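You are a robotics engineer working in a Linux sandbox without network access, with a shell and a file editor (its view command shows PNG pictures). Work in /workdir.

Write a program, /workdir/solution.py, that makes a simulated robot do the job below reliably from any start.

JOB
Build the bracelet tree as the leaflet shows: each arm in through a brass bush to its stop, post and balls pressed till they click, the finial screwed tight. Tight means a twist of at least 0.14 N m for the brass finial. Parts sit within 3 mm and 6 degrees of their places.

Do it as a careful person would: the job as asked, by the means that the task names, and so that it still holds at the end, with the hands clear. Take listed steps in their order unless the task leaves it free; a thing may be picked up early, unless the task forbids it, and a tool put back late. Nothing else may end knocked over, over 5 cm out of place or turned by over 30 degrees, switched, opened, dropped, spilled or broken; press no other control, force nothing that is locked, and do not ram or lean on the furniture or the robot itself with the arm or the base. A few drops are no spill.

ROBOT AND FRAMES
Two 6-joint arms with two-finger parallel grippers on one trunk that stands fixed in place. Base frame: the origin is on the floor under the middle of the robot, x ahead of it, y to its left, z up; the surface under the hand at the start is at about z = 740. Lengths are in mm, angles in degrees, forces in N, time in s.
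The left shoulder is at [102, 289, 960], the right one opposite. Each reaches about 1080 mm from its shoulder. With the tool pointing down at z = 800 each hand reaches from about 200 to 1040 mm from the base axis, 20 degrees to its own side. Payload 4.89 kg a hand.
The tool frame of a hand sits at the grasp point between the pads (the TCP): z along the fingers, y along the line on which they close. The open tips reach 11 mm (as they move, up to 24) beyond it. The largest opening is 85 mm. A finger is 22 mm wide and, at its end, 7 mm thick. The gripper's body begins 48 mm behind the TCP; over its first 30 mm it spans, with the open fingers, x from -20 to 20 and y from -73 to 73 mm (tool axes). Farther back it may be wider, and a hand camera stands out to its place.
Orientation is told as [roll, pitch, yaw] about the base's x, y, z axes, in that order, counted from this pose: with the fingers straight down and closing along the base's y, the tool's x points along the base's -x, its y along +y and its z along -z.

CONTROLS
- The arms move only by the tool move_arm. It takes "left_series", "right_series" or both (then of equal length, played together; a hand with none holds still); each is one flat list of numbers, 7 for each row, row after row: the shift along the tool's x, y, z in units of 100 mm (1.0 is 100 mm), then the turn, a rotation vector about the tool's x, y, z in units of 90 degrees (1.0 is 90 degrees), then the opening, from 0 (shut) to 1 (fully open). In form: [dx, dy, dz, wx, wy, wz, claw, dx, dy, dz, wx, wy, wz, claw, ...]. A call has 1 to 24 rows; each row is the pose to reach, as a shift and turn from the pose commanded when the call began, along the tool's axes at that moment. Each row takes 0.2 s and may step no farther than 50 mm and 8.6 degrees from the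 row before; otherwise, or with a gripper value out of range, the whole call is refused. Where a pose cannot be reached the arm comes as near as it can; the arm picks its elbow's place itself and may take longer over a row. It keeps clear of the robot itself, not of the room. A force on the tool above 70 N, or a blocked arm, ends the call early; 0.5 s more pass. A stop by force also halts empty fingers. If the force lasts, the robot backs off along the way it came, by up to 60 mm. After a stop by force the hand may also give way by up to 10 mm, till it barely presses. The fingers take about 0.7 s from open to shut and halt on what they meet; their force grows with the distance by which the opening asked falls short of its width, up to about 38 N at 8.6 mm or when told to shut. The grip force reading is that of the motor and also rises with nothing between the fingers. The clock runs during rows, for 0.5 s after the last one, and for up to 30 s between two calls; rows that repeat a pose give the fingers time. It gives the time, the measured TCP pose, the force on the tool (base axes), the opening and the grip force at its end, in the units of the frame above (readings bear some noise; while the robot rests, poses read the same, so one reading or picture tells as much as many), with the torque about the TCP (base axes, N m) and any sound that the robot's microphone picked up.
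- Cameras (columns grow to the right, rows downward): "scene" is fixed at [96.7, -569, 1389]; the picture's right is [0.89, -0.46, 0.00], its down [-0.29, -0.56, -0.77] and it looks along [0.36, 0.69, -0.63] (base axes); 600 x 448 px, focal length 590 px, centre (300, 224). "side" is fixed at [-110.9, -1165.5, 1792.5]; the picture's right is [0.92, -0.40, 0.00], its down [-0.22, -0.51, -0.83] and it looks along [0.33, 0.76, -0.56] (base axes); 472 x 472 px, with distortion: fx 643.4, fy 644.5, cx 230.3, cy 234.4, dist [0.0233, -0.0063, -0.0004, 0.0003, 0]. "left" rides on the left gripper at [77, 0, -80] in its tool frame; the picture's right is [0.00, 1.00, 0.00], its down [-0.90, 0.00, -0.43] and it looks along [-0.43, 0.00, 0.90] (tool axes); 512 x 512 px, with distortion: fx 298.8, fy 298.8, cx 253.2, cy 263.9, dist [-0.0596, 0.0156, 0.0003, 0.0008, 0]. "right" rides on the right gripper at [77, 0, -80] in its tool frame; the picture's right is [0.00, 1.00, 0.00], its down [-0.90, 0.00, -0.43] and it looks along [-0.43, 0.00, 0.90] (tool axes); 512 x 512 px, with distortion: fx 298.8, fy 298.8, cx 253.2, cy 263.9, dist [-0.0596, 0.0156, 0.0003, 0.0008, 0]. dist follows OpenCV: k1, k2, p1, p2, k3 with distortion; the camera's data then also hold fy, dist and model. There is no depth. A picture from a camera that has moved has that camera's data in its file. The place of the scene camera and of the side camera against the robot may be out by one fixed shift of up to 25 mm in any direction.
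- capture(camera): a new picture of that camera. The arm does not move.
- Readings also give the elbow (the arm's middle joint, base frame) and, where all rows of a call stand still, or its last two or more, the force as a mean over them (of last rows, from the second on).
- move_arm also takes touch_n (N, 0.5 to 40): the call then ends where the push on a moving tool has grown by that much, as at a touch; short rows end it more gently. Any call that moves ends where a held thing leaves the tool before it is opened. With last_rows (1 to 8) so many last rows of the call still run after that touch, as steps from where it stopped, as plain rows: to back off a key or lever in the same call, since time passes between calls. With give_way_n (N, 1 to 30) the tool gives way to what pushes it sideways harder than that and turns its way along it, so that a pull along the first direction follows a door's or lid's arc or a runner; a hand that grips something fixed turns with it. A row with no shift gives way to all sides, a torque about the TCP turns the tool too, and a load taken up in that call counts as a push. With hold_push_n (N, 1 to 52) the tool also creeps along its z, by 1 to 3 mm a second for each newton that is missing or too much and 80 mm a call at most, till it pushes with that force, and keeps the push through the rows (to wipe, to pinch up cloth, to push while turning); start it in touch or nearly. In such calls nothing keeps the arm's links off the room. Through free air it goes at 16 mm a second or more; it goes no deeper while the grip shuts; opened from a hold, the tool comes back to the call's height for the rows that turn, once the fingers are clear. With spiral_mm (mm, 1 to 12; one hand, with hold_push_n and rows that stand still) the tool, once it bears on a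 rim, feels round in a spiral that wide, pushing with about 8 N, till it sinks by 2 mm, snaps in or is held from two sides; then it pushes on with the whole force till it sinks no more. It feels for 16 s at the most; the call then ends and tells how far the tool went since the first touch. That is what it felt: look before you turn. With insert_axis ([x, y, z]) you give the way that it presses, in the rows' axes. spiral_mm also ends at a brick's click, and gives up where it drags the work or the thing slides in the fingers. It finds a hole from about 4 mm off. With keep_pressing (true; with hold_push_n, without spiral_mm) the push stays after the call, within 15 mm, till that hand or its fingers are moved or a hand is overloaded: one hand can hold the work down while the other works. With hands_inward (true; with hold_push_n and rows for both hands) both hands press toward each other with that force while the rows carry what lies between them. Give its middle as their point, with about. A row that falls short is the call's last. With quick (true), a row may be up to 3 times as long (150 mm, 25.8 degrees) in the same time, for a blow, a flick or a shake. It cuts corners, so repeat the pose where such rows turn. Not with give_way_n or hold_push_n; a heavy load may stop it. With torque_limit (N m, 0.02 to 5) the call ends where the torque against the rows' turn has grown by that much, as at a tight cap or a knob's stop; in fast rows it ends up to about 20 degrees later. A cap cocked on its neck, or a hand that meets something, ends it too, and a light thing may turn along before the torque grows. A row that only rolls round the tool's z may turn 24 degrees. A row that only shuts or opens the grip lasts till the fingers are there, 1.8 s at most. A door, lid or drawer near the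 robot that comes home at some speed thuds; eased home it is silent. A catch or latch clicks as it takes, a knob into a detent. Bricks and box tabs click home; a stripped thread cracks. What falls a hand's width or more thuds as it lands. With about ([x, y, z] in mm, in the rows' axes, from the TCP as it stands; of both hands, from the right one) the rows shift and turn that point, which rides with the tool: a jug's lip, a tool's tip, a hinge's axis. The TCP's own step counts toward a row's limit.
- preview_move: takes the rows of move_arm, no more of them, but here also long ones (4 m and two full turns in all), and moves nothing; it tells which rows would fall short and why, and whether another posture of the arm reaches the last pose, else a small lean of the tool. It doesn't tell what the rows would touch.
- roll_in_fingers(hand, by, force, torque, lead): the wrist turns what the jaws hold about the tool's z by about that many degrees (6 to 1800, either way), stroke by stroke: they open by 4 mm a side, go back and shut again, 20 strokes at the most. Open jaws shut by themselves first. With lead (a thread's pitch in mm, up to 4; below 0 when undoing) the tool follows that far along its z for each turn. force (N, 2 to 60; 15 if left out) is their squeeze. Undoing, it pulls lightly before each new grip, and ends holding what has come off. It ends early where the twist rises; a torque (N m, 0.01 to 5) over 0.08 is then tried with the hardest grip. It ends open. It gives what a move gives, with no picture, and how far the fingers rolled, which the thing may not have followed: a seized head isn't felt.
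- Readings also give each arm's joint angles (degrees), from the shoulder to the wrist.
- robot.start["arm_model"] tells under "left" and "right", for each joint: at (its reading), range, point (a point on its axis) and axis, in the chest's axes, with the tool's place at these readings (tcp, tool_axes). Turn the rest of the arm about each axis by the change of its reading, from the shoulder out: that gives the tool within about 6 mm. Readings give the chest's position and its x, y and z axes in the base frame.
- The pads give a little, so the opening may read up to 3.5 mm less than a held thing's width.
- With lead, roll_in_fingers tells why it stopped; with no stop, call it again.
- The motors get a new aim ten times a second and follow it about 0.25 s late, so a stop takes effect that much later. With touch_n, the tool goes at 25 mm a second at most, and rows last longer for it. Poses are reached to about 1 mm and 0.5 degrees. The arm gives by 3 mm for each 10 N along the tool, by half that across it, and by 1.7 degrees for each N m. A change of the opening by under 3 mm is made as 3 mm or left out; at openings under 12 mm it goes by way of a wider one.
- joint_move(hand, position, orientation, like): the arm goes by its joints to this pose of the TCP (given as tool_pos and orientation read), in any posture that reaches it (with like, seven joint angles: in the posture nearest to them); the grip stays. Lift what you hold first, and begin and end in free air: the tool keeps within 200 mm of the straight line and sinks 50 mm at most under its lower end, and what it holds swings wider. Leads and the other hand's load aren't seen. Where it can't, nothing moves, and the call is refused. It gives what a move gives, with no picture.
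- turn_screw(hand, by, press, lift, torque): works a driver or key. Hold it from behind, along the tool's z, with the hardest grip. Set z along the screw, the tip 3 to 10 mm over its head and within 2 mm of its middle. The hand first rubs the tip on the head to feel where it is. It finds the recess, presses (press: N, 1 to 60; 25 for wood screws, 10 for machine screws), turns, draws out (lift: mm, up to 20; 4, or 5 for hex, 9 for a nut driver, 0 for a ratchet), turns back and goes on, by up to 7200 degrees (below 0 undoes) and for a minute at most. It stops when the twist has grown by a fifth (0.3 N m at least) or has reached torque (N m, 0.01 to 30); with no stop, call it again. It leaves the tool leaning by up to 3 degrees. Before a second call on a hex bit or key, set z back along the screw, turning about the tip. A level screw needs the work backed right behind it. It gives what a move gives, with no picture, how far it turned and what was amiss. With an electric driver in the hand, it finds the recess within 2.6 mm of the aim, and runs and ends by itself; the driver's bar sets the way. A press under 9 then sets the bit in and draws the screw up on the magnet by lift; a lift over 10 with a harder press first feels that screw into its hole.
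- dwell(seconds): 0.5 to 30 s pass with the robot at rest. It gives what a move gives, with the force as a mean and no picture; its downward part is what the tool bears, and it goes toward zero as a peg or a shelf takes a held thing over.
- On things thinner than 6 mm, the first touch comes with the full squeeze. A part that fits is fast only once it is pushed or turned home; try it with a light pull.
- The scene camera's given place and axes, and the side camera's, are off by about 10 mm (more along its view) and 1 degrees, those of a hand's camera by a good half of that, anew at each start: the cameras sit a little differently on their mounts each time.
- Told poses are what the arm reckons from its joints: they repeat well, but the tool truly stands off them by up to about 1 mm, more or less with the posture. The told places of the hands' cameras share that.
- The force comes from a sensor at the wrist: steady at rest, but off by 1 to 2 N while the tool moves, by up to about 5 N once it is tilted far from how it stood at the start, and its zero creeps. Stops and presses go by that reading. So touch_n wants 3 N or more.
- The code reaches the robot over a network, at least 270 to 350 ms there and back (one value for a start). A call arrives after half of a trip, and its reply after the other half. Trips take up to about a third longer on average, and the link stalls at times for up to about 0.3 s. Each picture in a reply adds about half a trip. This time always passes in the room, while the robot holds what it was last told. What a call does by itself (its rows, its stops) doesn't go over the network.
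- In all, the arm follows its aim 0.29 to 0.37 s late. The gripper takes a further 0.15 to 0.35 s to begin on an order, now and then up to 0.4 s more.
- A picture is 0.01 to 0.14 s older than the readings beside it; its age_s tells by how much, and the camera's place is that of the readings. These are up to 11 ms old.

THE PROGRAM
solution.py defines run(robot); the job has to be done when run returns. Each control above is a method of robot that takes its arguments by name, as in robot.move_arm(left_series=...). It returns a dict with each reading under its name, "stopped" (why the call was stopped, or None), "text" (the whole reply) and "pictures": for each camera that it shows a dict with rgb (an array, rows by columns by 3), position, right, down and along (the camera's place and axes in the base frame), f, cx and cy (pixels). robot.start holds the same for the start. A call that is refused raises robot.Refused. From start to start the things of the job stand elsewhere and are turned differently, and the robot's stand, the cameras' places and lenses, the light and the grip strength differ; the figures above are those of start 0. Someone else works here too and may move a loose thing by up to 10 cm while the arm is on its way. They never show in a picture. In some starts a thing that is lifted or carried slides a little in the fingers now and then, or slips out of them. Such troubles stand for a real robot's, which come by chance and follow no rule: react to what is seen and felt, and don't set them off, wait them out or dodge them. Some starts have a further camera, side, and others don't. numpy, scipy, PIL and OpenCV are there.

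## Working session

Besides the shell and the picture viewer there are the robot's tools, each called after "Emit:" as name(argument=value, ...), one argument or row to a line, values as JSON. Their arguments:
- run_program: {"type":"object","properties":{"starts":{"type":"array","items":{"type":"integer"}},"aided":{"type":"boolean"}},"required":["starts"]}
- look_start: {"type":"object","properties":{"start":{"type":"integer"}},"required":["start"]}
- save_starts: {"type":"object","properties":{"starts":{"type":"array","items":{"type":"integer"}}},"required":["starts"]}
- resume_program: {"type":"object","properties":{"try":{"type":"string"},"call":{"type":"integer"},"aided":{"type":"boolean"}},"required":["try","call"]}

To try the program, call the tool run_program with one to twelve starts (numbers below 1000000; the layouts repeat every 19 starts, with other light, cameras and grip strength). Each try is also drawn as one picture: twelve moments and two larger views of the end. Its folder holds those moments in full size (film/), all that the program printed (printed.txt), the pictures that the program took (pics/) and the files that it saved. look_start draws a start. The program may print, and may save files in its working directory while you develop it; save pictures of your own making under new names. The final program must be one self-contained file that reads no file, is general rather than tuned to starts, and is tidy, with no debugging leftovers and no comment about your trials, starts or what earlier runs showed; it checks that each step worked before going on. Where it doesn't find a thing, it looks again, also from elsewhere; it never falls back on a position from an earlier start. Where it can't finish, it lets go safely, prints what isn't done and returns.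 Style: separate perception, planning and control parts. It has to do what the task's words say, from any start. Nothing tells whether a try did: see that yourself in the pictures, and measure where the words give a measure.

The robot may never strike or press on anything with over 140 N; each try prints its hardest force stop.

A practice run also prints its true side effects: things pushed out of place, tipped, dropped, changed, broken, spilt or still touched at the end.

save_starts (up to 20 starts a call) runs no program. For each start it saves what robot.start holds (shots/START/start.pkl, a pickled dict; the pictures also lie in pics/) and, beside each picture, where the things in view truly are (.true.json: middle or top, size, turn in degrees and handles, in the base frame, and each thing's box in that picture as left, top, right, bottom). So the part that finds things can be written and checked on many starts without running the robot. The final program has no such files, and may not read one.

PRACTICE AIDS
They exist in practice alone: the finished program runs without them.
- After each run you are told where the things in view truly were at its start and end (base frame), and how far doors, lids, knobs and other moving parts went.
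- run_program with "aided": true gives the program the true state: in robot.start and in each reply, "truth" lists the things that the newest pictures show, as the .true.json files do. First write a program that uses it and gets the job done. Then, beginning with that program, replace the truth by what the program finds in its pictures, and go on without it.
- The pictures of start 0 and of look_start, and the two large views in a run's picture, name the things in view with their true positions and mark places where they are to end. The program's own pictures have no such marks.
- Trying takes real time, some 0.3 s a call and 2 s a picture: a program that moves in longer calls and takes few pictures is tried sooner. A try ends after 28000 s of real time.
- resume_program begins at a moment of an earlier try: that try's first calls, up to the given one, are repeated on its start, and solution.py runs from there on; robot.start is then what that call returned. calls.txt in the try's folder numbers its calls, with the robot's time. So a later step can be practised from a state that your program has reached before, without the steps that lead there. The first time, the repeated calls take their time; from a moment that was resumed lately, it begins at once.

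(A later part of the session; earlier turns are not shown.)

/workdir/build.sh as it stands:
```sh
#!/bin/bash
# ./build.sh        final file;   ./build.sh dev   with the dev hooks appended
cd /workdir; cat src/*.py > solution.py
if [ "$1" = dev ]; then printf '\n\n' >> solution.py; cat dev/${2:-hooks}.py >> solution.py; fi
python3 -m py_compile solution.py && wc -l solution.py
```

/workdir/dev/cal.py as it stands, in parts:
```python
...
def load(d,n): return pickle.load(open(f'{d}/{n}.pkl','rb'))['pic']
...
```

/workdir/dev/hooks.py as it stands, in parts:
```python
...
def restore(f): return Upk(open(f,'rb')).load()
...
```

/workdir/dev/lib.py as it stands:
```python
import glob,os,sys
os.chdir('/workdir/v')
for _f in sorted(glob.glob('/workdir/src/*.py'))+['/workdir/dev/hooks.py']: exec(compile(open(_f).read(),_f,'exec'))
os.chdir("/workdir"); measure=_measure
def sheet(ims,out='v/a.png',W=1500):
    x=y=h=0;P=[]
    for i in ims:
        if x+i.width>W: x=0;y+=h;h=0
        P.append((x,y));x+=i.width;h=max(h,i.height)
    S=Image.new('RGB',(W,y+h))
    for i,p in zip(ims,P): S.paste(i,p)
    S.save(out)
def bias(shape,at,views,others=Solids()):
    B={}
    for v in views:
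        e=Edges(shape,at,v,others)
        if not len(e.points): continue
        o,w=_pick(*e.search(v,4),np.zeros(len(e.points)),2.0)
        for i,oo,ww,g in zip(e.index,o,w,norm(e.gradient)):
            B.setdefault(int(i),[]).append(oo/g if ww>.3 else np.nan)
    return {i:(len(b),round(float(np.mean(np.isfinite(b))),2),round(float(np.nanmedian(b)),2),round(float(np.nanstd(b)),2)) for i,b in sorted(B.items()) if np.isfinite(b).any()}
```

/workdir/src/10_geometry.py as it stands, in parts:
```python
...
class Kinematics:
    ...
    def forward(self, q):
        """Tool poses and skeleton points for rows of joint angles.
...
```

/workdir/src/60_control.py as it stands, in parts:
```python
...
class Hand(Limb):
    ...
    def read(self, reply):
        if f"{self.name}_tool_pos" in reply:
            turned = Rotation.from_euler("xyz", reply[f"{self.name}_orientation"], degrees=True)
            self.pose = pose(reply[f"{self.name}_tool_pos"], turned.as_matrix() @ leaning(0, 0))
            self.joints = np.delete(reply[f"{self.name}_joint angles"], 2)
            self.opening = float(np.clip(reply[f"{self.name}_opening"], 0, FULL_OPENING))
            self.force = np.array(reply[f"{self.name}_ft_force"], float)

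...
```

Emit:
run_program(
  starts=[1,5,10,15],
  aided=true,
)

```text
start 1: the program ran to its end; ended at 1403 s after 731 calls; force stops 0; side effects: none; picture: runs/024_start1/film.png
truly, at the start (base frame, mm): weighted tree foot middle [636.0, 400.0, 755.0], turned 84.0 degrees; square collar middle [457.0, 380.0, 748.0], turned 179.0 degrees; cross arm middle [511.0, 714.0, 765.0], turned -64.0 degrees; cross arm middle [529.0, 676.0, 765.0], turned -64.0 degrees; cross arm middle [547.0, 638.0, 765.0], turned -64.0 degrees; cross arm middle [565.0, 601.0, 765.0], turned -64.0 degrees; cross arm middle [584.0, 562.0, 765.0], turned -64.0 degrees; tree post middle [650.0, 189.0, 755.0], turned -76.0 degrees; end ball middle [438.0, 31.0, 758.0], turned -92.0 degrees; end ball middle [436.0, -29.0, 758.0], turned -92.0 degrees; end ball middle [503.0, 29.0, 758.0], turned -92.0 degrees; end ball middle [501.0, -31.0, 758.0], turned -92.0 degrees; end ball middle [568.0, 26.0, 758.0], turned -92.0 degrees; brass finial middle [566.0, -34.0, 765.0], turned -92.0 degrees; knob board middle [502.0, -1.0, 747.0], turned -92.0 degrees; arm rest board middle [553.0, 641.0, 752.0], turned -64.0 degrees
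truly, at the end (base frame, mm): weighted tree foot middle [636.0, 404.0, 755.0], turned -84.0 degrees; square collar middle [635.0, 404.0, 778.0], turned 7.0 degrees; cross arm middle [637.0, 398.0, 960.0], turned 6.0 degrees; cross arm middle [637.0, 398.0, 880.0], turned 6.0 degrees; cross arm middle [629.0, 403.0, 1000.0], turned -82.0 degrees; cross arm middle [629.0, 403.0, 920.0], turned -82.0 degrees; cross arm middle [629.0, 404.0, 840.0], turned -84.0 degrees; tree post middle [636.0, 404.0, 893.0], turned 7.0 degrees; end ball middle [438.0, 31.0, 758.0], turned -92.0 degrees; end ball middle [436.0, -29.0, 758.0], turned -92.0 degrees; end ball middle [503.0, 29.0, 758.0], turned -92.0 degrees; end ball middle [501.0, -31.0, 758.0], turned -92.0 degrees; end ball middle [568.0, 29.0, 758.0], turned -92.0 degrees; brass finial middle [566.0, -33.0, 765.0], turned -92.0 degrees
[510] setback: the right hand fell short
[668] setback: no free way for the right hand
[668] setback: no free way for the right hand
[668] setback: no free way for the right hand
[695] setback: no free way for the right hand
[695] setback: no free way for the right hand
[722] setback: no free way for the right hand
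[722] setback: no free way for the right hand
[722] FAILED at 9 ball on arm 4
calls 731 sim 1402.8 real 1781 cpu 78

start 5: the program ran to its end; ended at 836 s after 447 calls; force stops 0; side effects: none; picture: runs/024_start5/film.png
truly, at the start (base frame, mm): weighted tree foot middle [337.0, 194.0, 755.0], turned 85.0 degrees; square collar middle [502.0, -150.0, 748.0], turned -98.0 degrees; cross arm middle [408.0, 537.0, 765.0], turned -109.0 degrees; cross arm middle [394.0, 498.0, 765.0], turned -109.0 degrees; cross arm middle [380.0, 458.0, 765.0], turned -109.0 degrees; cross arm middle [367.0, 419.0, 765.0], turned -109.0 degrees; cross arm middle [353.0, 378.0, 765.0], turned -109.0 degrees; tree post middle [445.0, 2.0, 755.0], turned -111.0 degrees; end ball middle [284.0, -170.0, 758.0], turned -102.0 degrees; end ball middle [272.0, -229.0, 758.0], turned -102.0 degrees; end ball middle [348.0, -183.0, 758.0], turned -102.0 degrees; end ball middle [336.0, -242.0, 758.0], turned -102.0 degrees; end ball middle [411.0, -196.0, 758.0], turned -102.0 degrees; brass finial middle [399.0, -255.0, 765.0], turned -102.0 degrees; leaflet middle [725.0, 71.0, 873.0], turned -93.0 degrees; arm rest board middle [387.0, 456.0, 752.0], turned -109.0 degrees
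truly, at the end (base frame, mm): weighted tree foot middle [340.0, 194.0, 755.0], turned -112.0 degrees; square collar middle [339.0, 194.0, 778.0], turned 68.0 degrees; cross arm middle [346.0, 192.0, 1000.0], turned 68.0 degrees; cross arm middle [346.0, 192.0, 920.0], turned 68.0 degrees; cross arm middle [346.0, 192.0, 840.0], turned 68.0 degrees; cross arm middle [367.0, 418.0, 765.0], turned -109.0 degrees; cross arm middle [353.0, 378.0, 765.0], turned -109.0 degrees; tree post middle [340.0, 194.0, 893.0], turned 158.0 degrees; end ball middle [284.0, -170.0, 758.0], turned -102.0 degrees; end ball middle [272.0, -229.0, 758.0], turned -102.0 degrees; end ball middle [348.0, -183.0, 758.0], turned -102.0 degrees; end ball middle [336.0, -242.0, 758.0], turned -102.0 degrees; end ball middle [411.0, -196.0, 758.0], turned -102.0 degrees; brass finial middle [399.0, -255.0, 765.0], turned -102.0 degrees; orange plug middle [444.0, -546.0, 747.0], turned -90.0 degrees; arm rest board middle [386.0, 456.0, 752.0], turned -109.0 degrees
[445] setback: the arm can't be grasped where it lies
[445] setback: the arm can't be grasped where it lies
[445] setback: the arm can't be grasped where it lies
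[445] setback: the arm can't be grasped where it lies
[445] setback: the arm can't be grasped where it lies
[445] setback: the arm can't be grasped where it lies
[445] setback: the arm can't be grasped where it lies
[445] FAILED at 7 arm 4 in its bush
calls 447 sim 836.1 real 1039 cpu 44

start 10: the program ran to its end; ended at 2572 s after 1276 calls; force stops 0; side effects: none; picture: runs/024_start10/film.png
truly, at the start (base frame, mm): weighted tree foot middle [528.0, 210.0, 755.0], turned 10.0 degrees; square collar middle [275.0, 232.0, 748.0], turned -109.0 degrees; cross arm middle [384.0, 537.0, 765.0], turned -88.0 degrees; cross arm middle [385.0, 495.0, 765.0], turned -88.0 degrees; cross arm middle [386.0, 453.0, 765.0], turned -88.0 degrees; cross arm middle [387.0, 412.0, 765.0], turned -88.0 degrees; cross arm middle [389.0, 369.0, 765.0], turned -88.0 degrees; tree post middle [345.0, -16.0, 755.0], turned -101.0 degrees; end ball middle [334.0, -188.0, 758.0], turned -86.0 degrees; end ball middle [338.0, -248.0, 758.0], turned -86.0 degrees; end ball middle [399.0, -184.0, 758.0], turned -86.0 degrees; end ball middle [403.0, -244.0, 758.0], turned -86.0 degrees; end ball middle [464.0, -180.0, 758.0], turned -86.0 degrees; brass finial middle [468.0, -240.0, 765.0], turned -86.0 degrees; leaflet middle [738.0, 135.0, 873.0], turned -92.0 degrees; arm rest board middle [393.0, 454.0, 752.0], turned -88.0 degrees
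truly, at the end (base frame, mm): weighted tree foot middle [527.0, 211.0, 755.0], turned -94.0 degrees; square collar middle [527.0, 211.0, 778.0], turned -5.0 degrees; cross arm middle [528.0, 218.0, 959.0], turned 176.0 degrees; cross arm middle [528.0, 217.0, 879.0], turned 176.0 degrees; cross arm middle [534.0, 210.0, 999.0], turned 86.0 degrees; cross arm middle [534.0, 210.0, 919.0], turned 86.0 degrees; cross arm middle [533.0, 210.0, 839.0], turned 86.0 degrees; tree post middle [527.0, 211.0, 893.0], turned 176.0 degrees; end ball middle [445.0, 217.0, 839.0], turned -94.0 degrees; end ball middle [445.0, 217.0, 999.0], turned -94.0 degrees; end ball middle [521.0, 129.0, 959.0], turned -4.0 degrees; end ball middle [445.0, 217.0, 919.0], turned -94.0 degrees; end ball middle [521.0, 128.0, 879.0], turned -4.0 degrees; brass finial middle [527.0, 211.0, 1042.0], turned -128.0 degrees; arm rest board middle [393.0, 456.0, 752.0], turned -88.0 degrees; orange plug middle [444.0, -546.0, 747.0], turned -90.0 degrees
[225] setback: the collar sticks on the post
[1242] setback: arms had slid back from their stops
calls 1276 sim 2571.5 real 3621 cpu 90

start 15: the program ran to its end; ended at 550 s after 305 calls; force stops 0; side effects: none; picture: runs/024_start15/film.png
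truly, at the start (base frame, mm): weighted tree foot middle [320.0, 30.0, 755.0], turned 18.0 degrees; square collar middle [549.0, -23.0, 748.0], turned -106.0 degrees; cross arm middle [365.0, 370.0, 765.0], turned -122.0 degrees; cross arm middle [343.0, 335.0, 765.0], turned -122.0 degrees; cross arm middle [320.0, 299.0, 765.0], turned -122.0 degrees; cross arm middle [299.0, 265.0, 765.0], turned -122.0 degrees; cross arm middle [276.0, 228.0, 765.0], turned -122.0 degrees; tree post middle [350.0, -118.0, 755.0], turned -94.0 degrees; end ball middle [254.0, -216.0, 758.0], turned -102.0 degrees; end ball middle [242.0, -275.0, 758.0], turned -102.0 degrees; end ball middle [317.0, -229.0, 758.0], turned -102.0 degrees; end ball middle [305.0, -288.0, 758.0], turned -102.0 degrees; end ball middle [381.0, -243.0, 758.0], turned -102.0 degrees; brass finial middle [369.0, -301.0, 765.0], turned -102.0 degrees; leaflet middle [730.0, -58.0, 873.0], turned -79.0 degrees; knob board middle [311.0, -259.0, 747.0], turned -102.0 degrees
truly, at the end (base frame, mm): weighted tree foot middle [321.0, 29.0, 755.0], turned -111.0 degrees; square collar middle [321.0, 29.0, 778.0], turned 69.0 degrees; cross arm middle [324.0, 35.0, 840.0], turned 157.0 degrees; cross arm middle [342.0, 334.0, 765.0], turned -122.0 degrees; cross arm middle [320.0, 299.0, 765.0], turned -122.0 degrees; cross arm middle [298.0, 263.0, 765.0], turned -122.0 degrees; cross arm middle [275.0, 227.0, 765.0], turned -122.0 degrees; tree post middle [321.0, 29.0, 893.0], turned -112.0 degrees; end ball middle [254.0, -216.0, 758.0], turned -102.0 degrees; end ball middle [242.0, -275.0, 758.0], turned -102.0 degrees; end ball middle [317.0, -229.0, 758.0], turned -102.0 degrees; end ball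 middle [305.0, -288.0, 758.0], turned -102.0 degrees; end ball middle [381.0, -243.0, 758.0], turned -102.0 degrees; brass finial middle [369.0, -301.0, 765.0], turned -102.0 degrees; blue lead middle [311.0, -540.0, 743.0]; blue plug middle [444.0, -598.0, 747.0], turned -90.0 degrees
[299] setback: the arm can't be grasped where it lies
[299] setback: the arm can't be grasped where it lies
[299] setback: the arm can't be grasped where it lies
[299] setback: the arm can't be grasped where it lies
[299] setback: the arm can't be grasped where it lies
[299] setback: the arm can't be grasped where it lies
[299] setback: the arm can't be grasped where it lies
[299] FAILED at 5 arm 2 in its bush
calls 305 sim 549.8 real 680 cpu 34
```

```bash
cd /workdir && grep -n "setback\|STEP\|PREVIEW" runs/024_start1/log.txt | cut -c1-250; grep -B14 "right hand fell short" runs/024_start1/log.txt | cut -c1-220; echo; grep -B12 -m1 "no free way" runs/024_start1/log.txt | cut -c1-220
```

```text
1:[0 0s] STEP 0 room surveyed
22:[50 64s] STEP 1 parts found
42:[100 146s] STEP 2 post pressed into the foot
95:[170 294s] STEP 3 collar on the post
141:[228 423s] STEP 4 arm 1 in its bush
213:[316 595s] STEP 5 arm 2 in its bush
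271:[389 725s] STEP 6 arm 3 in its bush
326:[458 852s] STEP 7 arm 4 in its bush
364:[510 969s] setback: the right hand fell short
403:[559 1070s] STEP 8 arm 5 in its bush
453:[622 1191s] STEP 9 ball on arm 4
495:[668 1288s] setback: no free way for the right hand
496:[668 1288s] setback: no free way for the right hand
497:[668 1288s] setback: no free way for the right hand
518:[695 1335s] setback: no free way for the right hand
519:[695 1335s] setback: no free way for the right hand
540:[722 1384s] setback: no free way for the right hand
541:[722 1384s] setback: no free way for the right hand
[485 907s]     mv {'left_series': 2} [503.4 667.3 779.4] F[ 0.2  0.2 -0.1] o29.6 q[-44.  24. 122. 147.  90. -19.]   
[486 908s]     mv {'left_series': 2} [503.4 667.3 779.4] F[ 0.4  0.  -0.2] o29.6 q[-44.  24. 122. 146.  90. -19.]   
[487 910s]     mv {'left_series': 3} [503.7 666.6 778.5] F[ 0.5 -0.4 -0.1] o13.7 q[-44.  24. 122. 147.  90. -19.]   
[488 912s]     mv {'left_series': 5} [504.4 666.9 795.1] F[ 0.1  0.  -0.9] o13.7 q[-44.  22. 122. 144.  90. -19.]   
[489 914s]     mv {'left_series': 5} [505.  667.6 853.9] F[ 0.2  0.2 -0.9] o13.7 q[-44.  15. 119. 134.  90. -19.]   
[491 919s]     mv {'left_series': 17} [632.7 566.5 888.5] F[ 0.2  0.5 -0.6] o13.7 q[ -27.   21.  104.  125.   90. -109.]   
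[493 921s]     mv {'left_series': 3} [646.3 550.6 893.9] F[-0.1  0.4 -0.7] o13.7 q[ -25.   22.  102.  124.   90. -119.]   
[496 929s]     mv {'right_series': 22} [ 761.9 -285.1 1188.7] F[ 1.  -0.2  0.5] o85.0 q[  -9.   14.   81.  120.   64. -104.]   
[498 936s]     mv {'right_series': 23} [668.8 310.1 960.4] F[ 2.9  0.9 -0.5] o85.0 q[  31.   58.   57.  157.   42. -146.]   
[501 945s]     mv {'right_series': 24} [ 547.6  400.8 1056. ] F[ 1.8 -0.1  0.9] o85.0 q[ 50.  48.  60. 160.  86. -24.]   
[503 949s]     mv {'right_series': 16} [574.  407.4 933.9] F[0.6 0.1 2.2] o85.0 q[ 57.  64.  45. 154. 117.  26.]   
[506 958s]     mv {'right_series': 24} [ 780.1  -43.2 1145.2] F[-0.1 -0.3  2.3] o85.0 q[ 24.  31.  64. 126. 111.  -4.]   
[508 964s]     mv {'right_series': 24} [ 519.3 -545.4 1188.1] F[ 0.9 -0.6  0.5] o85.0 q[-28.  -8.  94.  94.  97. -35.]   
[510 969s]     mv {'right_series': 15} [ 330.4 -559.1 1175.7] F[ 0.3 -0.6 -0.2] o85.0 q[-53. -29. 106.  77.  90. -53.]   
[510 969s] setback: the right hand fell short

[657 1269s]     mv {'left_series': 2} [578.7  32.5 848.7] F[ 2.8 -0.8  1.3] o42.4 q[14. 44. 75. 83. 61. 34.]   
[658 1269s] FIT 0658_019 ball s1.00 n37 moved [-1.27 -0.64 -0.23] turn [ 0. -0.  0.] err [ 0.69  0.99 -0.39] yaw -92.0 tilt 0
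[659 1271s]     mv {'left_series': 3} [576.9  32.3 819. ] F[ 2.4 -1.   1.4] o42.4 q[14. 46. 76. 86. 61. 34.]   
[660 1274s]     mv {'left_series': 10, 'touch_n': 7} [577.3  31.6 773.7] F[ 2.3 -0.9  1.4] o42.4 q[14. 49. 77. 91. 61. 34.]   
[661 1276s]     mv {'left_series': 2} [577.3  31.6 773.8] F[ 2.6 -0.9  1.6] o42.4 q[14. 49. 77. 91. 61. 34.]   
[662 1277s]     mv {'left_series': 2} [577.3  31.6 773.8] F[ 2.6 -0.9  1.3] o42.4 q[14. 49. 77. 91. 61. 34.]   
[663 1278s]     mv {'left_series': 2} [576.   31.9 773.8] F[ 2.5 -1.1  1.3] o42.4 q[14. 49. 77. 91. 61. 34.]   
[664 1280s]     mv {'left_series': 2} [576.4  31.3 774. ] F[ 2.3 -1.1  1.4] o42.4 q[14. 49. 77. 91. 61. 34.]   
[665 1282s]     mv {'left_series': 3} [576.5  31.4 774.1] F[ 2.3 -1.   1.5] o23.1 q[14. 49. 77. 91. 61. 34.]   
[666 1284s]     mv {'left_series': 5} [576.2  31.4 789.6] F[ 2.4 -1.1  0.5] o23.1 q[14. 48. 77. 89. 61. 34.]   
[667 1286s]     mv {'left_series': 5} [577.1  32.  848.7] F[ 2.6 -1.1  0.6] o23.1 q[14. 44. 75. 83. 61. 34.]   
[668 1288s]     mv {'right_series': 3} [ 329.4 -480.6 1169.8] F[ 0.5 -0.2  0.8] o44.5 q[-42. -34. 109.  75.  90. -42.]   
[668 1288s] setback: no free way for the right hand
```

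```bash
cd /workdir && grep -n "setback\|STEP\|PREVIEW" runs/024_start10/log.txt | cut -c1-150; grep -B48 "collar sticks" runs/024_start10/log.txt | grep -v "^.*mv {'[a-z]*_series': [0-9][0-9]}" | cut -c1-200
```

```text
1:[0 0s] STEP 0 room surveyed
22:[50 69s] STEP 1 parts found
46:[108 174s] STEP 2 post pressed into the foot
93:[160 286s] STEP 3 collar on the post
147:[225 426s] setback: the collar sticks on the post
183:[269 525s] STEP 4 arm 1 in its bush
238:[334 658s] STEP 5 arm 2 in its bush
289:[395 782s] STEP 6 arm 3 in its bush
342:[458 903s] STEP 7 arm 4 in its bush
420:[553 1102s] STEP 8 arm 5 in its bush
471:[615 1224s] STEP 9 ball on arm 4
590:[747 1443s] STEP 10 ball on arm 5
656:[822 1571s] STEP 11 ball on arm 1
730:[906 1727s] STEP 12 ball on arm 2
797:[980 1855s] STEP 13 ball on arm 3
918:[1113 2072s] STEP 14 arms checked at their stops
934:[1132 2106s] STEP 15 finial screwed tight
975:[1184 2374s] STEP 16 last look
1021:[1242 2499s] setback: arms had slid back from their stops
[170 309s] FIT 0170_003 collar s0.96 n189 moved [ 0.04  0.6  -0.55] turn [-0.  -0.  -0.4] err [-0.26  0.73 -1.01] yaw -109.0 tilt 0
[171 311s]     mv {'left_series': 3} [272.5 227.5 809.6] F[1.7 0.6 0.4] o66.4 q[ 46.  13. 140. 129. 129. 126.]   
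[172 314s]     mv {'left_series': 10, 'touch_n': 7} [272.5 227.9 764.1] F[1.1 1.  0.8] o66.4 q[ 46.  22. 141. 139. 129. 126.]   
[173 315s]     mv {'left_series': 2} [272.5 227.8 764.1] F[1.2 0.9 1.2] o66.4 q[ 46.  22. 141. 139. 129. 126.]   
[174 317s]     mv {'left_series': 2} [272.6 226.4 764.3] F[2.1 0.6 1.6] o66.4 q[ 46.  22. 141. 139. 129. 126.]   
[175 319s]     mv {'left_series': 3} [272.5 226.3 764.4] F[1.9 1.8 1.5] o46.1 q[ 46.  22. 141. 139. 129. 126.]   
[176 322s]     mv {'left_series': 5} [272.4 226.7 780.7] F[ 1.   0.  -0.8] o46.1 q[ 46.  19. 141. 135. 129. 126.]   
[177 324s]     mv {'left_series': 5} [272.1 227.3 839.3] F[ 1.9  0.5 -0.3] o46.1 q[ 46.   8. 139. 122. 129. 126.]   
[181 332s]     mv {'right_series': 3} [ 329.7 -559.1 1169.8] F[0.7 0.  0. ] o85.0 q[-53. -30. 108.  78.  90. -53.]   
[187 349s]     mv {'right_series': 2} [ 422.7  185.4 1137.4] F[ 0.3 -2.3  0.4] o85.0 q[ 54.  14.  92. 144. 106.  84.]   
[190 352s]     mv {'right_series': 5} [ 457.9  185.6 1080.9] F[-0.6 -2.7  1.6] o85.0 q[ 55.  24. 101. 179. 119.  73.]   
[195 370s] FIT 0195_004 post s0.90 n645 moved [-0.37  1.19  0.02] turn [-0.1   0.02 -0.86] err [-0.03  1.02  0.02] yaw -81.0 tilt 0
[195 370s] FIT 0195_004 collar s0.85 n244 moved [ 0.35 -1.08  1.23] turn [-0.01  0.45  0.14] err [ 0.53  0.76 -0.05] yaw -80.0 tilt 0
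[196 372s]     mv {'left_series': 4} [ 528.8  203.9 1051.9] F[ 2.8  1.1 -1.1] o46.1 q[ 26.  20.  83.  73. 126. 134.]   
[197 373s]     mv {'left_series': 2} [ 528.8  205.4 1052.4] F[ 1.7  1.8 -0.8] o46.1 q[ 26.  20.  83.  72. 126. 135.]   
[198 375s]     mv {'left_series': 2} [ 528.7  204.5 1052.2] F[ 1.4  2.  -0.3] o46.1 q[ 26.  20.  83.  72. 126. 135.]   
[199 376s]     mv {'left_series': 2} [ 528.   205.2 1052.4] F[ 2.3  1.6 -0.4] o46.1 q[ 26.  20.  83.  73. 126. 135.]   
[200 378s]     mv {'left_series': 3} [ 528.   205.2 1052.4] F[ 2.3  1.8 -0.5] o46.1 q[ 26.  20.  83.  73. 126. 135.]   
[201 380s]     mv {'left_series': 3} [ 528.1  205.3 1050.6] F[2.  2.1 0. ] o46.1 q[ 26.  20.  83.  73. 126. 135.]   
[202 381s]     mv {'left_series': 3} [ 528.   205.3 1048.1] F[1.8 1.4 0.1] o46.1 q[ 26.  20.  84.  74. 126. 135.]   
[203 383s]     mv {'left_series': 3} [ 528.1  205.5 1047.1] F[ 2.2  1.8 -0.1] o46.1 q[ 26.  20.  84.  74. 126. 135.]   
[204 384s]     mv {'left_series': 3} [ 528.   204.4 1044.3] F[ 1.9  2.3 -0.2] o46.1 q[ 26.  20.  84.  74. 126. 135.]   
[205 386s]     mv {'left_series': 3} [ 528.2  204.6 1042.1] F[ 1.9  2.1 -1.1] o46.1 q[ 26.  20.  84.  74. 126. 135.]   
[206 388s]     mv {'left_series': 3} [ 528.2  205.6 1040.8] F[ 2.3  1.3 -0.5] o46.1 q[ 26.  20.  84.  75. 126. 135.]   
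[207 390s]     mv {'left_series': 3} [ 528.1  205.5 1038.2] F[ 3.2  1.  -0.3] o46.1 q[ 26.  20.  85.  75. 126. 135.]   
[208 395s]     mv {'left_series': 24, 'touch_n': 5} [528.4 205.2 920.7] F[ 2.6  1.  -1.1] o46.1 q[ 26.  26.  94.  91. 126. 135.]   
[209 399s]     mv {'left_series': 24, 'touch_n': 5} [528.9 204.5 872.2] F[ 2.6  1.1 -0.8] o46.1 q[ 26.  30.  97.  97. 126. 135.] stopped in row 13 (left hand): the force on the tool changed by as much
[210 400s]     mv {'left_series': 3} [527.4 205.3 876.3] F[ 5.9  1.7 -2.7] o46.1 q[ 26.  30.  97.  96. 126. 135.]   
[211 402s]     mv {'left_series': 17, 'touch_n': 5} [528.7 205.  871.2] F[-3.   8.6 -4.9] o46.1 q[ 26.  30.  97.  98. 126. 134.] stopped in row 5 (left hand): the arm was blocked (forearm on something
[212 404s]     mv {'left_series': 3} [528.4 205.3 875.8] F[ 4.1 -1.4 -1.1] o46.1 q[ 26.  30.  97.  97. 126. 134.]   
[213 406s]     mv {'left_series': 17, 'touch_n': 5} [528.8 205.6 872.6] F[ 2.5  2.  -0.1] o46.1 q[ 26.  30.  97.  97. 126. 134.] stopped in row 4 (left hand): the force on the tool changed by as much 
[214 407s]     mv {'left_series': 3} [528.3 205.4 877.1] F[ 2.8 -0.5 -2. ] o46.1 q[ 26.  30.  97.  96. 126. 134.]   
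[215 409s]     mv {'left_series': 17, 'touch_n': 5} [528.8 205.5 872.7] F[ 2.   0.3 -0.3] o46.1 q[ 26.  30.  97.  97. 126. 134.] stopped in row 4 (left hand): the force on the tool changed by as much 
[216 411s]     mv {'left_series': 3} [527.6 205.6 876.6] F[ 4.4 -0.3 -2.3] o46.1 q[ 26.  30.  96.  96. 126. 135.]   
[217 412s]     mv {'left_series': 17, 'touch_n': 5} [528.3 205.2 871.2] F[ 1.2  2.1 -1.1] o46.1 q[ 26.  30.  97.  97. 126. 135.] stopped in row 4 (left hand): the force on the tool changed by as much 
[218 414s]     mv {'left_series': 3} [526.7 205.5 874.9] F[ 6.9  2.  -2.4] o46.1 q[ 26.  30.  97.  96. 126. 135.]   
[219 415s]     mv {'left_series': 17, 'touch_n': 5} [527.  205.3 874.2] F[ 5.7  1.6 -1.3] o46.1 q[ 26.  30.  97.  96. 126. 135.] stopped in row 3 (left hand): the force on the tool changed by as much 
[220 417s]     mv {'left_series': 3} [526.2 206.3 879.3] F[ 5.1  0.6 -1.3] o46.1 q[ 26.  29.  97.  96. 126. 134.]   
[221 419s]     mv {'left_series': 18, 'touch_n': 5} [527.3 205.4 872.5] F[ 5.1  0.9 -1.6] o46.1 q[ 26.  30.  97.  97. 126. 134.] stopped in row 4 (left hand): the force on the tool changed by as much 
[222 420s]     mv {'left_series': 3} [527.8 205.1 877.2] F[ 2.9 -0.9 -2.8] o46.1 q[ 26.  30.  96.  96. 126. 134.]   
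[223 422s]     mv {'left_series': 17, 'touch_n': 5} [528.7 205.3 872.3] F[ 2.7  0.9 -0.3] o46.1 q[ 26.  30.  97.  97. 126. 134.] stopped in row 4 (left hand): the force on the tool changed by as much 
[224 424s]     mv {'left_series': 3} [527.9 205.3 875.9] F[ 3.8 -0.7 -1.9] o46.1 q[ 26.  30.  96.  96. 126. 135.]   
[225 426s]     mv {'left_series': 17, 'touch_n': 5} [528.7 204.9 871.6] F[-3.   3.5 -3.2] o46.1 q[ 26.  30.  97.  97. 126. 135.] stopped in row 5 (left hand): the arm was blocked (forearm on something
[225 426s] setback: the collar sticks on the post
```

```bash
cd /workdir; grep -h "blocked" runs/024_*/log.txt | cut -c130-400; sed -n 147,183p runs/024_start10/log.txt | cut -c1-210; grep -n "^2[01][0-9]" runs/024_start10/calls.txt | head -12 | cut -c1-200
```

```text
stopped in row 5 (left hand): the arm was blocked (forearm on something outside)  
stopped in row 5 (left hand): the arm was blocked (forearm on something outside)  
[225 426s] setback: the collar sticks on the post
[226 432s]     mv {'left_series': 24, 'touch_n': 5} [528.5 205.4 989.7] F[ 2.3  0.5 -1.6] o46.1 q[ 26.  22.  89.  81. 126. 135.]   
[227 436s]     mv {'left_series': 18, 'touch_n': 5} [ 528.6  205.7 1072.9] F[ 2.4  1.7 -0.9] o46.1 q[ 26.  19.  81.  70. 126. 135.]   
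[229 442s]     mv {'left_series': 21} [ 468.8  219.6 1105.7] F[ 1.6  2.1 -1.1] o46.1 q[ 7.  0. 93. 79. 86. 15.]   
[231 449s]     mv {'left_series': 24} [ 527.1  216.7 1074. ] F[-0.9 -1.1  2.3] o46.1 q[-14.  -7. 116. 105.  45. -96.]   
[234 456s]     mv {'right_series': 24} [ 617.3  -44.7 1119.7] F[ 1.5 -0.3  1.1] o85.0 q[  9.  12.  92. 118.  52. -65.]   
[236 459s]     mv {'right_series': 7} [ 539.7  143.2 1090.3] F[3.  0.9 2.5] o85.0 q[ 24.  22.  88. 127.  42. -68.]   
[239 465s]     mv {'right_series': 19} [ 519.7  151.5 1109.4] F[ 2.1 -0.8  2. ] o85.0 q[ 34.  17. 104. 173.  71.  61.]   
[241 468s]     mv {'right_series': 7} [ 477.3  155.1 1081.6] F[ 1.6 -0.9  2. ] o85.0 q[ 40.  18. 112. 189.  82. 101.]   
[244 475s]     mv {'right_series': 24} [ 509.  -495.6 1151.2] F[-0.3 -1.6  0.2] o85.0 q[-28. -17. 108. 108.  88. -12.]   
[246 478s]     mv {'right_series': 10} [ 329.3 -558.8 1171.4] F[ 0.8 -0.1  0. ] o85.0 q[-53. -30. 107.  78.  90. -53.]   
[246 478s] FIT 0246_005 post s0.93 n624 moved [ 0.35 -0.38 -0.14] turn [-0.09 -0.08  0.25] err [ 0.26  0.85 -0.14] yaw -81.0 tilt 0
[246 478s] FIT 0246_005 collar s0.80 n262 moved [ 0.6   0.83 -0.18] turn [-0.63 -0.22  0.07] err [0.37 0.56 0.77] yaw 99.0 tilt 1
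[247 481s]     mv {'left_series': 4} [ 526.5  215.4 1053.2] F[-1.6 -0.1  0.6] o46.1 q[-13.  -6. 119. 109.  45. -96.]   
[248 482s]     mv {'left_series': 2} [ 526.5  215.3 1052.9] F[-1.2 -0.3  0.7] o46.1 q[-13.  -6. 119. 109.  45. -96.]   
[249 484s]     mv {'left_series': 2} [ 527.1  215.6 1051.8] F[-1.1 -0.4  0.7] o46.1 q[-13.  -6. 119. 110.  45. -95.]   
[250 485s]     mv {'left_series': 2} [ 526.8  215.2 1052.2] F[-1.  -0.2  0.8] o46.1 q[-13.  -6. 119. 109.  44. -96.]   
[251 487s]     mv {'left_series': 3} [ 526.8  215.2 1052.2] F[-0.8 -0.5  0.9] o46.1 q[-13.  -6. 119. 110.  44. -96.]   
[252 488s]     mv {'left_series': 3} [ 526.8  214.9 1050.2] F[-0.8 -0.1  1.4] o46.1 q[-13.  -6. 119. 110.  44. -96.]   
[253 490s]     mv {'left_series': 3} [ 527.   215.  1047.9] F[-1.4 -0.4  1.1] o46.1 q[-13.  -5. 119. 110.  44. -96.]   
[254 492s]     mv {'left_series': 3} [ 527.   215.4 1046. ] F[-1.4  0.2  1.1] o46.1 q[-13.  -5. 120. 110.  44. -96.]   
[255 493s]     mv {'left_series': 3} [ 527.   215.3 1044.5] F[-1.6 -1.   1.9] o46.1 q[-13.  -5. 120. 111.  44. -96.]   
[256 495s]     mv {'left_series': 3} [ 526.8  215.6 1042.3] F[-1. -1.  0.] o46.1 q[-13.  -5. 120. 111.  44. -96.]   
[257 497s]     mv {'left_series': 3} [ 526.9  215.3 1039.9] F[-1.2 -0.3  1.7] o46.1 q[-13.  -5. 120. 112.  44. -96.]   
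[258 498s]     mv {'left_series': 3} [ 526.4  215.  1038.6] F[-0.4  0.1  1.4] o46.1 q[-13.  -5. 120. 112.  44. -96.]   
[259 504s]     mv {'left_series': 24, 'touch_n': 5} [526.6 215.3 918.4] F[-0.7 -0.7  0.8] o46.1 q[-13.   7. 130. 133.  44. -96.]   
[260 510s]     mv {'left_series': 24, 'touch_n': 5} [526.5 215.  798.1] F[-1.1 -0.6  1.6] o46.1 q[-13.  26. 134. 156.  45. -96.]   
[261 511s]     mv {'left_series': 1, 'touch_n': 5} [526.4 215.  798.1] F[-0.6 -0.7  1.6] o46.1 q[-13.  26. 134. 156.  45. -96.]   
[262 513s]     mv {'left_series': 3} [526.4 215.  798.1] F[-0.9 -0.8  1.5] o46.1 q[-13.  26. 134. 156.  45. -96.]   
[263 515s]     mv {'left_series': 3} [526.4 215.1 796.9] F[-1.5 -0.8  1.5] o46.1 q[-13.  26. 134. 156.  45. -96.]   
[264 516s]     mv {'left_series': 3} [526.5 215.1 795.4] F[-1.9 -0.8  1.6] o46.1 q[-13.  26. 134. 156.  45. -96.]   
[265 518s]     mv {'left_series': 3} [526.7 215.1 794.6] F[-0.8 -0.5  1.2] o46.1 q[-13.  26. 134. 156.  45. -96.]   
[266 520s]     mv {'left_series': 3} [526.8 215.1 794.5] F[-1.5 -1.7  4.7] o46.1 q[-13.  26. 134. 156.  45. -96.]   
[267 521s]     mv {'left_series': 2} [526.6 215.  794.6] F[ 1.4  1.2 -0.7] o46.1 q[-13.  26. 134. 157.  45. -96.]   
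[268 523s]     mv {'left_series': 3} [525.8 214.2 794.5] F[-0.9 -0.4  2.3] o66.4 q[-13.  26. 134. 157.  45. -96.]   
[269 525s]     mv {'left_series': 6} [518.4 263.9 844.3] F[-1.3 -0.6  1.1] o66.4 q[ -20.   15.  134.  139.   46. -105.]   
[269 525s] STEP 4 arm 1 in its bush
200:200 378.0 s move_arm
201:201 379.6 s move_arm
202:202 381.2 s move_arm
203:203 382.9 s move_arm
204:204 384.4 s move_arm
205:205 386.1 s move_arm
206:206 387.9 s move_arm
207:207 389.6 s move_arm
208:208 395.4 s move_arm
209:209 398.8 s move_arm
210:210 400.5 s move_arm
211:211 402.3 s move_arm
```

```bash
cd /workdir && ls runs/024_start10/film; cat > /tmp/t.py <<'EOF'
exec(open('/workdir/dev/lib.py').read())
a,k,n=restore(glob.glob('runs/024_start10/ck_03*')[0])
h=a.hands[0]; q=np.array([26,30,97,97,126,135.])
print(h.kinematics.forward(q)[1][0], h.kinematics.forward(q)[0][0][:3,3])
R=a.world.room
for f,hh in zip(R.frames,R.half): print(f[:3,3].round(),hh.round())
st=pickle.load(open('shots/10/start.pkl','rb'))
sheet([Image.fromarray(st['pictures'][c]['rgb']).resize((750,560)) for c in ('scene','side') if c in st['pictures']])
EOF
python3 /tmp/t.py
```

```text
00_0s.png
01_54s.png
02_106s.png
03_243s.png
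04_378s.png
05_579s.png
06_796s.png
07_984s.png
08_1217s.png
09_1661s.png
10_2041s.png
11_2572s.png
[[  60.    420.1   960.  ]
 [   1.26  299.66  960.  ]
 [ 192.25  206.51 1328.06]
 [ 250.99  326.95 1328.06]
 [ 532.37  189.71 1092.15]
 [ 473.63   69.27 1092.15]
 [ 551.47   31.3  1042.15]] [525.84 202.07 872.6 ]
[1102.    0. 1000.] [ 200. 2000. 1000.]
[   0.  955. 1000.] [2000.  200. 1000.]
[    0. -1305.  1000.] [2000.  200. 1000.]
[725. 136. 869.] [230. 155.  10.]
[818. 133. 874.] [ 25. 230. 134.]
[ 225. -980.  880.] [ 20. 100. 140.]
[ 225. -580.  770.] [20. 20. 30.]
[ 265. -540.  770.] [20. 20. 30.]
[ 305. -980.  770.] [20. 20. 30.]
[ 345. -820.  770.] [20. 20. 30.]
[  425. -1000.   770.] [20. 40. 30.]
[ 425. -820.  770.] [20. 20. 30.]
[  465. -1000.   770.] [20. 40. 30.]
[  505. -1000.   880.] [ 20.  80. 140.]
[ 505. -620.  770.] [20. 20. 30.]
[ 505. -560.  880.] [ 20.  40. 140.]
[ 505. -460.  770.] [20. 20. 30.]
[ 505. -400.  820.] [20. 40. 80.]
[ 545. -880.  880.] [ 20. 200. 140.]
[ 545. -620.  770.] [20. 20. 30.]
[ 545. -580.  850.] [ 20.  20. 110.]
[ 545. -540.  880.] [ 20.  20. 140.]
[ 545. -460.  770.] [20. 20. 30.]
[ 545. -400.  850.] [ 20.  40. 110.]
[ 585. -980.  880.] [ 20. 100. 140.]
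[ 585. -860.  850.] [ 20.  20. 110.]
[ 585. -820.  880.] [ 20.  20. 140.]
[ 585. -780.  850.] [ 20.  20. 110.]
[ 585. -720.  820.] [20. 40. 80.]
[ 585. -580.  880.] [ 20.  60. 140.]
[ 585. -460.  820.] [20. 20. 80.]
[ 585. -420.  850.] [ 20.  20. 110.]
[ 585. -380.  880.] [ 20.  20. 140.]
[  625. -1040.   880.] [ 20.  40. 140.]
[ 625. -980.  820.] [20. 20. 80.]
[ 625. -940.  880.] [ 20.  20. 140.]
[ 625. -900.  850.] [ 20.  20. 110.]
[ 625. -780.  795.] [ 20. 100.  55.]
[ 625. -660.  820.] [20. 20. 80.]
[ 625. -580.  880.] [ 20.  60. 140.]
[ 625. -460.  820.] [20. 20. 80.]
[ 625. -400.  850.] [ 20.  40. 110.]
[  665. -1040.   820.] [20. 40. 80.]
[ 665. -980.  770.] [20. 20. 30.]
[ 665. -640.  880.] [ 20.  80. 140.]
[ 705. -980.  770.] [20. 20. 30.]
[ 705. -920.  795.] [20. 40. 55.]
[ 705. -720.  880.] [ 20. 160. 140.]
[  745. -1020.   795.] [20. 20. 55.]
[ 745. -780.  880.] [ 20. 220. 140.]
[ 785. -820.  880.] [ 20. 260. 140.]
[ 825. -820.  880.] [ 20. 260. 140.]
[ 865. -820.  880.] [ 20. 260. 140.]
```

View /workdir/runs/024_start10/film.png

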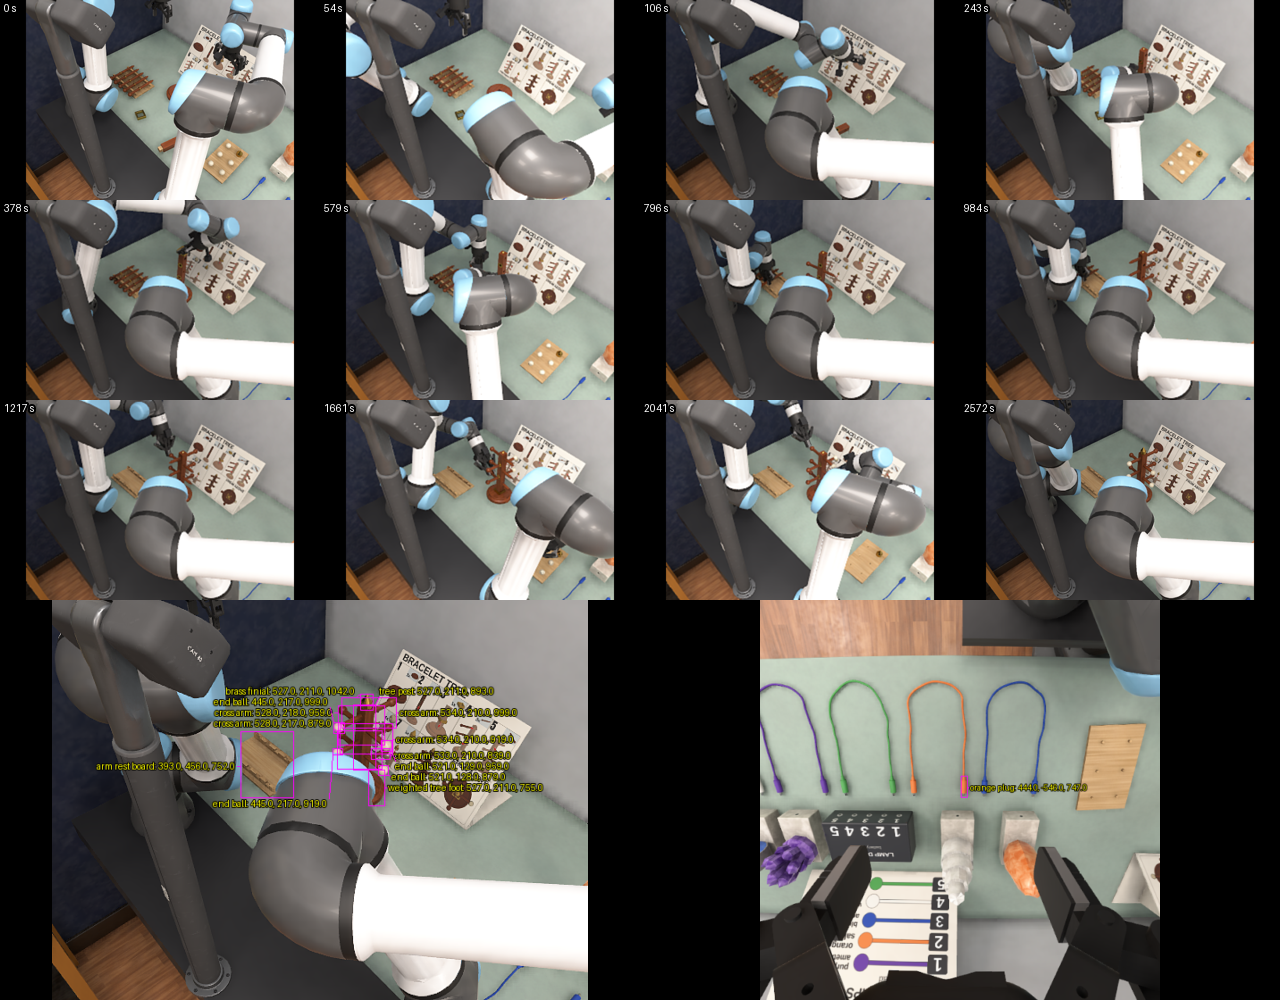

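```bash
cd /workdir && echo 2 > stop.txt && rm -rf runs/00* runs/01[0-8]* && ./build.sh dev && du -sh runs
```

```text
2548 solution.py
9.5G	runs
```

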